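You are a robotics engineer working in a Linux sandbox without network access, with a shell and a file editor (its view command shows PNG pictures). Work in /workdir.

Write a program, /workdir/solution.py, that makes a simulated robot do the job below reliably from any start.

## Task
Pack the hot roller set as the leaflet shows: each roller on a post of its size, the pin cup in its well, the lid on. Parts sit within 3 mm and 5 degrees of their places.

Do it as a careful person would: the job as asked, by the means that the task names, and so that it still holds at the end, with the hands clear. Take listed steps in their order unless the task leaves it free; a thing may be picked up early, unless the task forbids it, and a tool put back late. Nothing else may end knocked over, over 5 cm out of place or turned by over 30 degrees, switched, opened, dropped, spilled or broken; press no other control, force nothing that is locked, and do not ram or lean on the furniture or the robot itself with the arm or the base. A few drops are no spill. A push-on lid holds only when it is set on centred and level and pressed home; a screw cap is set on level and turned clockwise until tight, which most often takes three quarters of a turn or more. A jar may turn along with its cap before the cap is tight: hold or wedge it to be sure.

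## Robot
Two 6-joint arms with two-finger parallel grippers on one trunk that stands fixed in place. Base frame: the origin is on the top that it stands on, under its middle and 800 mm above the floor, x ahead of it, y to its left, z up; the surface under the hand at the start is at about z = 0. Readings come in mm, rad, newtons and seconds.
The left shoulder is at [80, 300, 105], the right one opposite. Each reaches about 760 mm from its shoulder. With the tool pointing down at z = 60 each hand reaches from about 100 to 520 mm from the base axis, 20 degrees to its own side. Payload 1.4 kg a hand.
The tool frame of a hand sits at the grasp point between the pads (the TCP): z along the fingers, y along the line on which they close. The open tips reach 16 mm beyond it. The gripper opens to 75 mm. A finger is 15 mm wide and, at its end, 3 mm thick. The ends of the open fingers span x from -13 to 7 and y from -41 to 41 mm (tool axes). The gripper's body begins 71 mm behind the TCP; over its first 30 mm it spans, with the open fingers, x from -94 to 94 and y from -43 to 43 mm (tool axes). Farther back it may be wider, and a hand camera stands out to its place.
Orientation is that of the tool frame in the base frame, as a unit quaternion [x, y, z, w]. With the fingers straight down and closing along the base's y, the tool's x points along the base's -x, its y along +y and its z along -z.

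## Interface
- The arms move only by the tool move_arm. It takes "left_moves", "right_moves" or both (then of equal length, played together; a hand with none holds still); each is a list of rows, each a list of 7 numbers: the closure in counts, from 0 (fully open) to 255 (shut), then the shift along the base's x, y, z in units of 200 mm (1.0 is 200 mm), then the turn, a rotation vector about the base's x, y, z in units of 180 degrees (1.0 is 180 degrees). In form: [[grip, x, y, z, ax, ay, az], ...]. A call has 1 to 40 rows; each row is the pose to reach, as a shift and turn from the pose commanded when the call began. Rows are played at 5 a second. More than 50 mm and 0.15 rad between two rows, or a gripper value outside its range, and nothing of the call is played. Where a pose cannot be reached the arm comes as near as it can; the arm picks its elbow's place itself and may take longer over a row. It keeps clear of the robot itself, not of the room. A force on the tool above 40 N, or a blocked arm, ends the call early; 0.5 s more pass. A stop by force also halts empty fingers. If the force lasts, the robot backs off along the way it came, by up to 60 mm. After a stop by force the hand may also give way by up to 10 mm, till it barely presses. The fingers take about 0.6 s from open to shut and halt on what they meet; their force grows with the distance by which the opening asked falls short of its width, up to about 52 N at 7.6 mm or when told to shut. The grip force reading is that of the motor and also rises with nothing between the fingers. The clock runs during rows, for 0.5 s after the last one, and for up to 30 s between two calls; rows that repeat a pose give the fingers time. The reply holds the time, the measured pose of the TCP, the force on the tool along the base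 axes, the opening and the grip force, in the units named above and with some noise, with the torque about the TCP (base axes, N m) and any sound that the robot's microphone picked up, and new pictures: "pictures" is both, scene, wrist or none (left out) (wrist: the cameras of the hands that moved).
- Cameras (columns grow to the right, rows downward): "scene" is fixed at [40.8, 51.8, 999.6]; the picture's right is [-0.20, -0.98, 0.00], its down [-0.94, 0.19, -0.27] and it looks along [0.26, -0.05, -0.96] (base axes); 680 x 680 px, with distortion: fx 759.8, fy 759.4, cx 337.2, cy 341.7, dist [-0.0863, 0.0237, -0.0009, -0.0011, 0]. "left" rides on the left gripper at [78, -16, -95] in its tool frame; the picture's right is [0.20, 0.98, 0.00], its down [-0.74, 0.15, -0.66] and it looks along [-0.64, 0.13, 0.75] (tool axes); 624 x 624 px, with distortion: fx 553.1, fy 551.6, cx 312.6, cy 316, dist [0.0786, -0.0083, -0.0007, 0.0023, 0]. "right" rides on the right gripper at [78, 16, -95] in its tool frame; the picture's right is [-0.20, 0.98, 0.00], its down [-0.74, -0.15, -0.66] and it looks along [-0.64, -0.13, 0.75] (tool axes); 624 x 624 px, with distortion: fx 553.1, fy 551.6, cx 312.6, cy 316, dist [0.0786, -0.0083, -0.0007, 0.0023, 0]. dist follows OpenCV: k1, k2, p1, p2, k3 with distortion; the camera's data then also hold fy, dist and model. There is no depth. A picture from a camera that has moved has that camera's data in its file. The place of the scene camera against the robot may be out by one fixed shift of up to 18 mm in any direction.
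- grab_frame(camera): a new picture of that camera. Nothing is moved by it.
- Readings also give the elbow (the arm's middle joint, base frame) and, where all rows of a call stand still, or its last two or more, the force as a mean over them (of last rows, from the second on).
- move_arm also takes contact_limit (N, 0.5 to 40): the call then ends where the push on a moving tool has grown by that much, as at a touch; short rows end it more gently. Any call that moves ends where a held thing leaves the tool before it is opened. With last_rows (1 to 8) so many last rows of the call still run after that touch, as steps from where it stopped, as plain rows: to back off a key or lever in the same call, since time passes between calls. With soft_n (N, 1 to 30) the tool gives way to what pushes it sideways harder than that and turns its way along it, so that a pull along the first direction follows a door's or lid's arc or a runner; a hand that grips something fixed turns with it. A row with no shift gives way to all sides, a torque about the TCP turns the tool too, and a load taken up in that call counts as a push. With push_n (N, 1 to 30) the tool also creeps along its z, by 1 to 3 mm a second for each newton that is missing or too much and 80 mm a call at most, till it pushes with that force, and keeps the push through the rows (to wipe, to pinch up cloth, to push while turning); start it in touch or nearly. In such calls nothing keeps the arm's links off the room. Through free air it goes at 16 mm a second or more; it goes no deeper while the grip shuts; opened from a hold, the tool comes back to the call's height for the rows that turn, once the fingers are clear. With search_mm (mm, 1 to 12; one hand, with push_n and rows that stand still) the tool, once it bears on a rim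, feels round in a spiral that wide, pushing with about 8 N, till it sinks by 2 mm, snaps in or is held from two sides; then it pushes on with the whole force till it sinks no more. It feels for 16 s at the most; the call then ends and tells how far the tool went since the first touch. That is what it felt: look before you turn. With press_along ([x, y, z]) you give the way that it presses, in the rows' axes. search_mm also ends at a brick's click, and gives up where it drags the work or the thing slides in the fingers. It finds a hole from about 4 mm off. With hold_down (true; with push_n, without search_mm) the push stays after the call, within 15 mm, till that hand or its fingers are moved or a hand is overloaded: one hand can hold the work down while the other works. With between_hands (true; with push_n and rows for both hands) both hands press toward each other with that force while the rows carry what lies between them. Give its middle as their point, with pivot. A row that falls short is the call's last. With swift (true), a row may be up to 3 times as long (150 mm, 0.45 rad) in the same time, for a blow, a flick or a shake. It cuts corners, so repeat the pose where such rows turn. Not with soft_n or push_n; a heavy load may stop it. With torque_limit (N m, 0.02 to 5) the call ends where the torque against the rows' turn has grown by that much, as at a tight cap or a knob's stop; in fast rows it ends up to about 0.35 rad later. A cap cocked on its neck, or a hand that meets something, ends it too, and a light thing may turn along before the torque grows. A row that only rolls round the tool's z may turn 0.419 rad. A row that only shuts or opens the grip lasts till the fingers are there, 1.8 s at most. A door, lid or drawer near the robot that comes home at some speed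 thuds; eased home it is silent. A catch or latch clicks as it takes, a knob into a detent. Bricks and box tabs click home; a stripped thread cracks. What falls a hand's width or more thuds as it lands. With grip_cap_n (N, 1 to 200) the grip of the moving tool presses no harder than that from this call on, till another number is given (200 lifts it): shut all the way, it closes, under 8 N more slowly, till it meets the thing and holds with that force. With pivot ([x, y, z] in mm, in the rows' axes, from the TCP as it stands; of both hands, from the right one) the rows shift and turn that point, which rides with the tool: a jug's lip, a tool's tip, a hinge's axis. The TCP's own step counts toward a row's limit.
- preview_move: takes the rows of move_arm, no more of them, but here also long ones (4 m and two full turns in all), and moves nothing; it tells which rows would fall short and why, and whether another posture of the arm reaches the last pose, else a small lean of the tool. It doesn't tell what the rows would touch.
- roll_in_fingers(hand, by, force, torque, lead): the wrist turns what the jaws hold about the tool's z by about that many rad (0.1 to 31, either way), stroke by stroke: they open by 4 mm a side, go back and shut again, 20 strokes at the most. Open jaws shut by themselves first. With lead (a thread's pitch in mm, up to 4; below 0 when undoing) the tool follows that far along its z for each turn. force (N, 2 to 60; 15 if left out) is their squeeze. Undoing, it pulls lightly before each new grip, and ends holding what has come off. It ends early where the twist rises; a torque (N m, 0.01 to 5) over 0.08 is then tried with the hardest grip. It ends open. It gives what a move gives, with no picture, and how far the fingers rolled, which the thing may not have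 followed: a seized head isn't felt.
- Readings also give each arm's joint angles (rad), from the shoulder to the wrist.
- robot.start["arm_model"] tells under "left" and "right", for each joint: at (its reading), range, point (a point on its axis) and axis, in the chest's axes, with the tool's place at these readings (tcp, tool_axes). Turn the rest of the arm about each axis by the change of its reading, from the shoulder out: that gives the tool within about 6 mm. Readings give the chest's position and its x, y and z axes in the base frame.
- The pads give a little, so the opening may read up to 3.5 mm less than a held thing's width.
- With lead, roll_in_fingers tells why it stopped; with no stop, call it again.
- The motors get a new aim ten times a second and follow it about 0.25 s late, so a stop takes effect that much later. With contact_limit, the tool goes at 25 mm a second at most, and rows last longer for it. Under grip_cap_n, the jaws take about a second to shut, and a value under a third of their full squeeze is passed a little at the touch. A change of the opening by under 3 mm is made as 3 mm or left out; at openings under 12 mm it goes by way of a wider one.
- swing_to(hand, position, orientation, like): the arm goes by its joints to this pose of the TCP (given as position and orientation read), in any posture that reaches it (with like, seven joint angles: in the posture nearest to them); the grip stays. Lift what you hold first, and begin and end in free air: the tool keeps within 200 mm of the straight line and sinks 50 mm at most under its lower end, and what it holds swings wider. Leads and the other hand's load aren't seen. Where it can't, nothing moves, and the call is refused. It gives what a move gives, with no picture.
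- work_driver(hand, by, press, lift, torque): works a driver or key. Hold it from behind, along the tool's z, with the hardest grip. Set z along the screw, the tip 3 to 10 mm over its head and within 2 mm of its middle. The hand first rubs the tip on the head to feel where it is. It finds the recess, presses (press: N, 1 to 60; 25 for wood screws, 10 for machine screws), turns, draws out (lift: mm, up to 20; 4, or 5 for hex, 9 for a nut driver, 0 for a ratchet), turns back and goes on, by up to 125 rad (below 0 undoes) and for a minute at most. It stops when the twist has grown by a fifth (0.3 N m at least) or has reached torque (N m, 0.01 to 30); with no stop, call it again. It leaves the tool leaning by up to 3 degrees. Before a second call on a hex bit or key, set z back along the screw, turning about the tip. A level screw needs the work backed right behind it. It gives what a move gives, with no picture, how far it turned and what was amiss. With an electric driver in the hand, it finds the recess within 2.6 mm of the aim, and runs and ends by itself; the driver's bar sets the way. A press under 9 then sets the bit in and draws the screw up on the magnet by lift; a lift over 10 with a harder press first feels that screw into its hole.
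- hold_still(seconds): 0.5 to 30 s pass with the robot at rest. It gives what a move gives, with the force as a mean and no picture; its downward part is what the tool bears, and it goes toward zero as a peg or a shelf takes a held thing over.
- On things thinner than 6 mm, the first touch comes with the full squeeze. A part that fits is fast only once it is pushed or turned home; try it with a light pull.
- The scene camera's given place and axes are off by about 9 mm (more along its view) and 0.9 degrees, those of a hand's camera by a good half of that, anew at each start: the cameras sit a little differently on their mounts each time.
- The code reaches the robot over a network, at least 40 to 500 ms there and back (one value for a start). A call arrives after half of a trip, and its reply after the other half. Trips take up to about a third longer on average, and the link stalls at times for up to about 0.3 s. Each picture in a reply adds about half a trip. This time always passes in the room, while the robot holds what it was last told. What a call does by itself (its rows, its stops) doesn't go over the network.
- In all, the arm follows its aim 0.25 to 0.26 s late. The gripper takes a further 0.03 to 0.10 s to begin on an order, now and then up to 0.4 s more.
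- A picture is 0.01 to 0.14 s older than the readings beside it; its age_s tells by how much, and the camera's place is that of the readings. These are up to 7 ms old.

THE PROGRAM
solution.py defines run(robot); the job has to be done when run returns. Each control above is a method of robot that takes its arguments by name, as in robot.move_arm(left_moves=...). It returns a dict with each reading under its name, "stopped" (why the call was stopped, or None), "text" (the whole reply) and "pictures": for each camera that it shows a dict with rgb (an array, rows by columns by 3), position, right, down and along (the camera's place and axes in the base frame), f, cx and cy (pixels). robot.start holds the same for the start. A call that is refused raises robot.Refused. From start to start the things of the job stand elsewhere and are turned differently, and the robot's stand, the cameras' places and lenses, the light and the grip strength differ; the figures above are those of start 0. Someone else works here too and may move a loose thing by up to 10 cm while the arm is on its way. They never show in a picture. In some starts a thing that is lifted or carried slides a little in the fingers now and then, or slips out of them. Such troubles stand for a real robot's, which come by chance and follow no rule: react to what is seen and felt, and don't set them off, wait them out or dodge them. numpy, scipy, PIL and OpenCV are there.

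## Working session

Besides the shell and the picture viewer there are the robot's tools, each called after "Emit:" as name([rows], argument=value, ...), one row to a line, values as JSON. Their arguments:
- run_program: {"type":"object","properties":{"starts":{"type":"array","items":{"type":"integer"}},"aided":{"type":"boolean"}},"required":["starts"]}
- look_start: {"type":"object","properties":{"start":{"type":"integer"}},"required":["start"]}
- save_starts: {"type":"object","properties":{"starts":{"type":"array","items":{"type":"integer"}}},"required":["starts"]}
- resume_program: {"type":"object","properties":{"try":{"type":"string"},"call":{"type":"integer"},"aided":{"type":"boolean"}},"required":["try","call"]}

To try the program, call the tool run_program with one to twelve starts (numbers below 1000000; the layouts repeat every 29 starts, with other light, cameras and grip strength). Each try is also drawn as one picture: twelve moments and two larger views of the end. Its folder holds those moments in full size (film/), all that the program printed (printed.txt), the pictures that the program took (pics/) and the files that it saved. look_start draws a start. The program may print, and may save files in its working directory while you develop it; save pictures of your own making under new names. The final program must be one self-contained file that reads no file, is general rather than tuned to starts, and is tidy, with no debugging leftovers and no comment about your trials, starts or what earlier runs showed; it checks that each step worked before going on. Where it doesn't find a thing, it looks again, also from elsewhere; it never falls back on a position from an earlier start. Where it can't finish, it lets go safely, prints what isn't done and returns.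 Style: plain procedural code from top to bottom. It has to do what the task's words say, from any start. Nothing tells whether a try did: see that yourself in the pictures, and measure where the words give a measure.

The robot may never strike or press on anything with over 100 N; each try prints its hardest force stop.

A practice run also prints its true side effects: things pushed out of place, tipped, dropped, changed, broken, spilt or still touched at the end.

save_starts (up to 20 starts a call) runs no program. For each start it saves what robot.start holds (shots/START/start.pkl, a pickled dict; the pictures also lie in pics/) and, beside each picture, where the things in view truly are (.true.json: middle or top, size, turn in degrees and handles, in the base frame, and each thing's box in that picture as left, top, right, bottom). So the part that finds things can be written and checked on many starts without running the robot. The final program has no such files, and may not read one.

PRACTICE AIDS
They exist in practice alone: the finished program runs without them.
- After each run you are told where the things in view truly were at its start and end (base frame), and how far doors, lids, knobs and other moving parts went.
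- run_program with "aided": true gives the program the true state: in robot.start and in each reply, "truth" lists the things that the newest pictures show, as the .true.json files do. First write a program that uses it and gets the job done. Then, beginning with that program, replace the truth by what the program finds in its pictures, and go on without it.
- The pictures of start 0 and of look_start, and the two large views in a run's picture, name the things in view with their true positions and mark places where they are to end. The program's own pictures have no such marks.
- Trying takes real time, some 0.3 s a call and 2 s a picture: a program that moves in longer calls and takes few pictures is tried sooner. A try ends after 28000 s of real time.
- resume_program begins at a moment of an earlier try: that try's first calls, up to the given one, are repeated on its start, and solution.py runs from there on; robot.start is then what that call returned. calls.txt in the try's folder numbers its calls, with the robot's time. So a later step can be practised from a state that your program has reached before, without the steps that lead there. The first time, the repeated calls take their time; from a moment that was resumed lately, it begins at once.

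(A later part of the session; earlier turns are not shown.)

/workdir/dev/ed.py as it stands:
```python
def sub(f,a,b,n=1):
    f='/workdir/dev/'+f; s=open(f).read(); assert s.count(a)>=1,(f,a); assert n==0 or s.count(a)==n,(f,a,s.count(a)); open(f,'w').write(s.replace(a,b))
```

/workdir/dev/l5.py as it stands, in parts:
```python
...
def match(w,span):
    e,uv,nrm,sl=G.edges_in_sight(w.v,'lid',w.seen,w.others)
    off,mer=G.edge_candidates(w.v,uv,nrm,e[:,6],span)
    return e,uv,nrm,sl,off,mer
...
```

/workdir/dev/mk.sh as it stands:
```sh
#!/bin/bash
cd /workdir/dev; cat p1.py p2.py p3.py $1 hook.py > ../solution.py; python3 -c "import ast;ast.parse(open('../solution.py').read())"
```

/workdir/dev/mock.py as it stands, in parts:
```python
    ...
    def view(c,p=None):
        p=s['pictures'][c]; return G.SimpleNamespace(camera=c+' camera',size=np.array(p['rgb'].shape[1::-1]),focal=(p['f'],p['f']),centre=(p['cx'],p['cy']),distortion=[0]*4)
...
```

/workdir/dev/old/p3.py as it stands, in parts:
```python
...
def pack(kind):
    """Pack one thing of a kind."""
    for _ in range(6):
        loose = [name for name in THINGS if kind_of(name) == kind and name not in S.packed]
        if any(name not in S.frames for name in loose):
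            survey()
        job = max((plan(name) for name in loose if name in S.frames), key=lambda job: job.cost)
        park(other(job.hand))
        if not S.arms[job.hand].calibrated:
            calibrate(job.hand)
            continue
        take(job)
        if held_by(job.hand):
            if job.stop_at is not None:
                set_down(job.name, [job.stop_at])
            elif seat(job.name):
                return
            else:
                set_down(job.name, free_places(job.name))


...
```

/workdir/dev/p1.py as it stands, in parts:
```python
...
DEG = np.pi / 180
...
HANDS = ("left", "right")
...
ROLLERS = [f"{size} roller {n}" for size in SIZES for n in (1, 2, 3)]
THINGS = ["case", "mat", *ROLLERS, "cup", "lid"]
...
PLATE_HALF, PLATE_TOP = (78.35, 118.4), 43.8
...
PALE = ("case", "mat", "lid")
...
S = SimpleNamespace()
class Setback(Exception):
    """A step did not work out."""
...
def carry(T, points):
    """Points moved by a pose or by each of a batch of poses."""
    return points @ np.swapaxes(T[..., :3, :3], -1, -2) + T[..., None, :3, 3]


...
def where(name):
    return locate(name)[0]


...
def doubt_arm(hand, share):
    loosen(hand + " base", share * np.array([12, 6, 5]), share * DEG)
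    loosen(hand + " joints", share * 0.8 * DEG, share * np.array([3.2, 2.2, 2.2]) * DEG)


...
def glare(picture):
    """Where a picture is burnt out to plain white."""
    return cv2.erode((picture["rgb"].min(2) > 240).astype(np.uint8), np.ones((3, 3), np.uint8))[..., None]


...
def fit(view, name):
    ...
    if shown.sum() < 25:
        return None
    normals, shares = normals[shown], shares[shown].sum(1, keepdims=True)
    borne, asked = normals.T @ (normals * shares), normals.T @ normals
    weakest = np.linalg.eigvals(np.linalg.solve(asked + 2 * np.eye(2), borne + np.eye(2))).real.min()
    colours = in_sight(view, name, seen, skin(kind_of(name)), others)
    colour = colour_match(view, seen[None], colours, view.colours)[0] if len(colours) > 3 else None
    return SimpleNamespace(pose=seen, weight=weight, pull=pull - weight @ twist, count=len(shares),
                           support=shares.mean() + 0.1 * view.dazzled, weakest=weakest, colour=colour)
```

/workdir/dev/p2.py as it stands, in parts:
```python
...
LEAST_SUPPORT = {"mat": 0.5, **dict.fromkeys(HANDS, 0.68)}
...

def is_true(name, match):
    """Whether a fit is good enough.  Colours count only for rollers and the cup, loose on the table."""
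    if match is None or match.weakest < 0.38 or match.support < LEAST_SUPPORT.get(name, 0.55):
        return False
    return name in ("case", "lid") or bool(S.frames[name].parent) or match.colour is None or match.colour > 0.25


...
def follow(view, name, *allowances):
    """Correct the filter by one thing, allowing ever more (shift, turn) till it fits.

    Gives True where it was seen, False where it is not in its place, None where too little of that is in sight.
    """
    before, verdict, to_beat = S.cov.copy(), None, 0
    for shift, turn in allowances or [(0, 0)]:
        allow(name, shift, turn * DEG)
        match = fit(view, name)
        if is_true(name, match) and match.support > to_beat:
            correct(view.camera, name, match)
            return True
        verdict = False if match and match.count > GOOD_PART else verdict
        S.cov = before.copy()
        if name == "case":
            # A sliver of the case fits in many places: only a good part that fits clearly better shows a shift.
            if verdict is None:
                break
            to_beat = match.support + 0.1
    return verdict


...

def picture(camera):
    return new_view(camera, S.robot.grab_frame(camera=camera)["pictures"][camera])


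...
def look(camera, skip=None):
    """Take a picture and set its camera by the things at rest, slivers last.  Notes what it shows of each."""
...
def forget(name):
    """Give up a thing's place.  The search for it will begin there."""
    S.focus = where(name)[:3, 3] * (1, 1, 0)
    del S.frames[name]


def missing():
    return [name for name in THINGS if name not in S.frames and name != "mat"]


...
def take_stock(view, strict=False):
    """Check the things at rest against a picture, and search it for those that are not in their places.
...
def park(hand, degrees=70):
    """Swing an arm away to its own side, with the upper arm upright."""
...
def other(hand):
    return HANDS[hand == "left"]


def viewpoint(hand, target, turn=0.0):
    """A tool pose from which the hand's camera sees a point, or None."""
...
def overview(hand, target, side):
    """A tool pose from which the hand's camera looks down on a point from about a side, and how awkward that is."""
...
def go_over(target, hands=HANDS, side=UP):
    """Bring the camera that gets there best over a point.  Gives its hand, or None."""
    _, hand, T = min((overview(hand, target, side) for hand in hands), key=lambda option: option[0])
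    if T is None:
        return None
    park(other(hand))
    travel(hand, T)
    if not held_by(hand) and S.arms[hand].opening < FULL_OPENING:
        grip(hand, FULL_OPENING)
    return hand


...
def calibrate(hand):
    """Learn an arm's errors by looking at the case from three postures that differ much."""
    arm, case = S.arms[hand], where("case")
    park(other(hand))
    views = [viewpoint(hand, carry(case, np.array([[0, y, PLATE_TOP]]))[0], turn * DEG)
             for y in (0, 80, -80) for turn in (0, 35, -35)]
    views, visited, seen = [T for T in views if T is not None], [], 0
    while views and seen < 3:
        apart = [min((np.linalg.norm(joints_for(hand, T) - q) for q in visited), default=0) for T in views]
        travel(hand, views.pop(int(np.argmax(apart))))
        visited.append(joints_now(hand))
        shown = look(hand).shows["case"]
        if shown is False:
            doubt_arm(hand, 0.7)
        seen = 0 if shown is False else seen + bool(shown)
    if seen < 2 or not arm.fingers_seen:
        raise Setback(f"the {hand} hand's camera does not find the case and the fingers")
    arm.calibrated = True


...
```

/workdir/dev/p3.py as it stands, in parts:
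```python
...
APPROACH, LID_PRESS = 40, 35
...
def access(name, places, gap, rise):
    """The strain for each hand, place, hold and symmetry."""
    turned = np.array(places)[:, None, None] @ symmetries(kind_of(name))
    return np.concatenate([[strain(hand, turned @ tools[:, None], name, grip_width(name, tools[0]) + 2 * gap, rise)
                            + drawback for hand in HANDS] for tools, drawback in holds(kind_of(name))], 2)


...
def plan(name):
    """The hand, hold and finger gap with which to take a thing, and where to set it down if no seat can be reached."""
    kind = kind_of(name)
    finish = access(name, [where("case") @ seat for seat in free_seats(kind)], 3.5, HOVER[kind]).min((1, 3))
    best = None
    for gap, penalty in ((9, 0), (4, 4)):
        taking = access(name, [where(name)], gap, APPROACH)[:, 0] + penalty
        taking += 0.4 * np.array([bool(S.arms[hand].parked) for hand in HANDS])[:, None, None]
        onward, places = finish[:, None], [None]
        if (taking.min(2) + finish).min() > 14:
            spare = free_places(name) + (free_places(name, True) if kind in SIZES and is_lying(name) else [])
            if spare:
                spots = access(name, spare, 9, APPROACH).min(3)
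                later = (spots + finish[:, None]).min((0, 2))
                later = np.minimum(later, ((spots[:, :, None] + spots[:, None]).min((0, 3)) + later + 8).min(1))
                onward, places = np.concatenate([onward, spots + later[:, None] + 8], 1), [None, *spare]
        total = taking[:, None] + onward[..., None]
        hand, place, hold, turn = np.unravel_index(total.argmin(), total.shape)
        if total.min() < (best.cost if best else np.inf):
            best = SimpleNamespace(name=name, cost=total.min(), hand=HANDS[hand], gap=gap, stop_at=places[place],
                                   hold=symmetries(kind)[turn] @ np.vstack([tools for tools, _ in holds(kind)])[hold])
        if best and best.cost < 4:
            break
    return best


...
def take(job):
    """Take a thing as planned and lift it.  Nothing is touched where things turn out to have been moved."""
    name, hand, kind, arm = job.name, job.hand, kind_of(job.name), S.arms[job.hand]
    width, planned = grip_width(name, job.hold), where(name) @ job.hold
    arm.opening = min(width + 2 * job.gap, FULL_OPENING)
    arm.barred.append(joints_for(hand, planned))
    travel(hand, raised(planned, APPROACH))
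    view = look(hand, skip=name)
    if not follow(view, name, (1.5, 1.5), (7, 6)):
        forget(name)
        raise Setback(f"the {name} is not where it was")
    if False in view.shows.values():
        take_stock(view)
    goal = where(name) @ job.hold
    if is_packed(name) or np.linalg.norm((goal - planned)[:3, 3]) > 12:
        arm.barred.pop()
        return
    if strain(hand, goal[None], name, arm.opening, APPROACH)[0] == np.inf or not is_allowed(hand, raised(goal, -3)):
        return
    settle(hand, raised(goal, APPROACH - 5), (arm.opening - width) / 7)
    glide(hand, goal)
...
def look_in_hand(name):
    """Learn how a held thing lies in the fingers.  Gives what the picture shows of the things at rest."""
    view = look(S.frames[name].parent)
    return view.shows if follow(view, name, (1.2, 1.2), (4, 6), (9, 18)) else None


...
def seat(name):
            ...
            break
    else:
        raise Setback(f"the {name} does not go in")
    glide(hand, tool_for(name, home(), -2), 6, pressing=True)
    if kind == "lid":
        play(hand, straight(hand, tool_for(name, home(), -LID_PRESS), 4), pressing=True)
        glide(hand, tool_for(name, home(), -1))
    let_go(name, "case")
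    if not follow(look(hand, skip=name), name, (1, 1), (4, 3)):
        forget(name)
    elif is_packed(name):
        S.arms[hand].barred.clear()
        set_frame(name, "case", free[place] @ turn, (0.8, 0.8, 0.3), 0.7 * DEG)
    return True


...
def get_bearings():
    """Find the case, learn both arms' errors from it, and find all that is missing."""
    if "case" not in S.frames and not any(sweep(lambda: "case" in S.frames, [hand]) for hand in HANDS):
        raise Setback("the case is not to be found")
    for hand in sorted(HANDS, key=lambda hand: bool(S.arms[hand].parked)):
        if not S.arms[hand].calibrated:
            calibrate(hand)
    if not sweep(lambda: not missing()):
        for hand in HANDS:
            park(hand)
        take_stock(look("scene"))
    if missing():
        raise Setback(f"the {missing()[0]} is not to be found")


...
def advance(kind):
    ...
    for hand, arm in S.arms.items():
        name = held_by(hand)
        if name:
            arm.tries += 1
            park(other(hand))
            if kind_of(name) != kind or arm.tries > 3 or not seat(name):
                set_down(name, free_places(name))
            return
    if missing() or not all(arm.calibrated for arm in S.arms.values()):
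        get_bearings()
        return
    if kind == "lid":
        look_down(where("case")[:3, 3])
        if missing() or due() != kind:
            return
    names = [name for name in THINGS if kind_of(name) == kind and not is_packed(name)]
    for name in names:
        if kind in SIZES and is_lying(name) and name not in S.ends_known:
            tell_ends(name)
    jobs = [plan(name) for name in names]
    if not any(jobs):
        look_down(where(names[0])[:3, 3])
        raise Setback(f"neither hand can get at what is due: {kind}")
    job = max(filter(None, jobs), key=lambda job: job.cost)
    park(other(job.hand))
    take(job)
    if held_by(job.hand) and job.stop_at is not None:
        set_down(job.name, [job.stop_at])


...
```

```bash
cd /workdir/dev && sed -n '/^    elif kind == "cup":/,/^    else:/p' p1.py | head -12; python3 - <<'E'
from ed import sub
sub('p1.py','support=shares.mean() + 0.1 * view.dazzled, weakest','support=shares.mean(), weakest')
sub('p2.py','''def is_true(name, match):
    """Whether a fit is good enough.  Colours count only for rollers and the cup, loose on the table."""
    if match is None or match.weakest < 0.38 or match.support < LEAST_SUPPORT.get(name, 0.55):
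        return False
    return name in ("case", "lid") or bool(S.frames[name].parent) or match.colour is None or match.colour > 0.25
''','''def is_true(view, name, match):
    """Whether a fit is good enough.  Colours count only for rollers and the cup, loose on the table or in glare."""
    if match is None or match.weakest < 0.38:
        return False
    if view.dazzled and name in THINGS:
        return match.support > 0.45 and (match.colour or 0) > 0.55
    by_colour = name not in PALE and not S.frames[name].parent and match.colour is not None
    return match.support > LEAST_SUPPORT.get(name, 0.55) and not (by_colour and match.colour < 0.25)
''')
sub('p2.py','if is_true(name, match) and','if is_true(view, name, match) and')
sub('p2.py','''def picture(camera):''','''def camera_for(hand, name):
    """The camera that can watch a hand's work on a thing."""
    return "scene" if hand in S.dazzled and name in PALE else hand


def picture(camera):''')
sub('p2.py','''    _, hand, T = min((overview(hand, target, side) for hand in hands), key=lambda option: option[0])
    if T is None:
''','''    options = [overview(hand, target, side) for hand in hands if hand not in S.dazzled]
    _, hand, T = min(options, key=lambda option: option[0], default=(None,) * 3)
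    if T is None:
''')
sub('p2.py','''    """Learn an arm's errors by looking at the case from three postures that differ much."""
    arm, case = S.arms[hand], where("case")
    park(other(hand))
    views = [viewpoint(hand, carry(case, np.array([[0, y, PLATE_TOP]]))[0], turn * DEG)
             for y in (0, 80, -80) for turn in (0, 35, -35)]
''','''    """Learn an arm's errors from three postures that differ much: by the case or, if dazzled, by the rollers."""
    arm, marks = S.arms[hand], [("case", y) for y in (0, 80, -80)]
    if hand in S.dazzled:
        marks = [(name, 0) for name in ROLLERS]
    park(other(hand))
    views = [viewpoint(hand, carry(where(name), np.array([[0, y, PLATE_TOP]]))[0], turn * DEG)
             for name, y in marks for turn in (0, 35, -35)]
''')
sub('p2.py','''        shown = look(hand).shows["case"]
        if shown is False:
            doubt_arm(hand, 0.7)
        seen = 0 if shown is False else seen + bool(shown)
    if seen < 2 or not arm.fingers_seen:
        raise Setback(f"the {hand} hand's camera does not find the case and the fingers")
''','''        shows = look(hand).shows
        shown = [shows[name] for name, _ in marks]
        if shown.count(False) > shown.count(True):
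            doubt_arm(hand, 0.7)
            seen = 0
        else:
            seen += shown.count(True) > 1
    if seen < 2 or not arm.fingers_seen:
        raise Setback(f"the {hand} hand's camera does not find the set and the fingers")
''')
sub('p3.py','''    best = None
    for gap, penalty in ((9, 0), (4, 4)):
        taking = access(name, [where(name)], gap, APPROACH)[:, 0] + penalty
        taking += 0.4 * np.array([bool(S.arms[hand].parked) for hand in HANDS])[:, None, None]
''','''    finish += [[40 * (hand in S.dazzled)] for hand in HANDS]
    best = None
    for gap, penalty in ((9, 0), (4, 4)):
        taking = access(name, [where(name)], gap, APPROACH)[:, 0] + penalty
        taking += [[[0.4 * bool(S.arms[hand].parked) + 10 * (hand in S.dazzled)]] for hand in HANDS]
''')
sub('p3.py','''    view = look(hand, skip=name)
    if not follow(view, name, (1.5, 1.5), (7, 6)):
        forget(name)''','''    view = look(camera_for(hand, name), skip=name)
    if not follow(view, name, (1.5, 1.5), (7, 6)):
        forget(name)''')
sub('p3.py','''    if False in view.shows.values():
        take_stock(view)''','''    if False in view.shows.values() and not view.dazzled:
        take_stock(view)''')
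sub('p3.py','view = look(S.frames[name].parent)','view = look(camera_for(S.frames[name].parent, name))')
sub('p3.py','if not follow(look(hand, skip=name), name, (1, 1), (4, 3)):','if not follow(look(camera_for(hand, name), skip=name), name, (1, 1), (4, 3)):')
sub('p3.py','''    """Find the case, learn both arms' errors from it, and find all that is missing."""''','''    """Find the case, learn the arms' errors from it, and find all that is missing."""''')
sub('p3.py','''        if not S.arms[hand].calibrated:
            calibrate(hand)
    if not sweep''','''        if not S.arms[hand].calibrated and hand not in S.dazzled:
            calibrate(hand)
    if not sweep''')
sub('p3.py','if missing() or not all(arm.calibrated for arm in S.arms.values()):','if missing() or not all(arm.calibrated or hand in S.dazzled for hand, arm in S.arms.items()):')
sub('p3.py','''    park(other(job.hand))
    take(job)
''','''    if not S.arms[job.hand].calibrated:
        calibrate(job.hand)
        return
    park(other(job.hand))
    take(job)
''')
E
grep -n "is_true" *.py | grep -v "^good\|^p[123]" | head; export OMP_NUM_THREADS=1 OPENBLAS_NUM_THREADS=1; python3 mock.py 3 27 2>&1 | tail -5; ./mk.sh
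```

```text
    elif kind == "cup":
        edges = box_edges((0, 0, CUP_HEIGHT / 2), (*CUP_HALF, CUP_HEIGHT / 2), 4)
        edges += rim(0, CUP_HEIGHT, (31.5, 14.6), 5)
    elif kind == "lid":
        edges = box_edges((0, 0, LID_HEIGHT / 2), (*LID_HALF, LID_HEIGHT / 2), 6, faces=(1, -1))
        edges += box_edges((0, 0, LID_HEIGHT / 2), (*LID_HALF, LID_HEIGHT / 2), 6, 2.0, eye, faces=(0,))
        half = (HANDLE_TOP - HANDLE_FOOT) / 2
        edges += box_edges((0, 0, HANDLE_FOOT + half), (*HANDLE_HALF, half), 3, 2.4, eye)
    else:
    elif kind == "cup":
        parts = [patch(rim(0, CUP_HEIGHT, (30, 13.5), 9), up, PURPLE), *walls(CUP_HALF, [10, 30], 14, PURPLE)]
    elif kind == "lid":
e.py:12:        if is_true(name, match):
e.py:22:        if is_true(name, match) and match.support > to_beat:
old1_p2.py:5:def is_true(name, match):
old1_p2.py:37:        if is_true(name, match):
old1_p3.py:241:        if is_true(hand, match):
z5.py:11:        if m is None or G.is_true('case',m): continue
z5.py:13:        if G.is_true('case',m2):
3 FAIL0 drops 0 hits 0 [] | 682, in is_true; AttributeError: 'types.SimpleNamespace' object has no attribute 'dazzled'; ; calls 0 pics 0 packed 0 setbacks 0; 
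27 FAIL0 drops 0 hits 0 [] | 682, in is_true; AttributeError: 'types.SimpleNamespace' object has no attribute 'dazzled'; ; calls 0 pics 0 packed 0 setbacks 0; 
```

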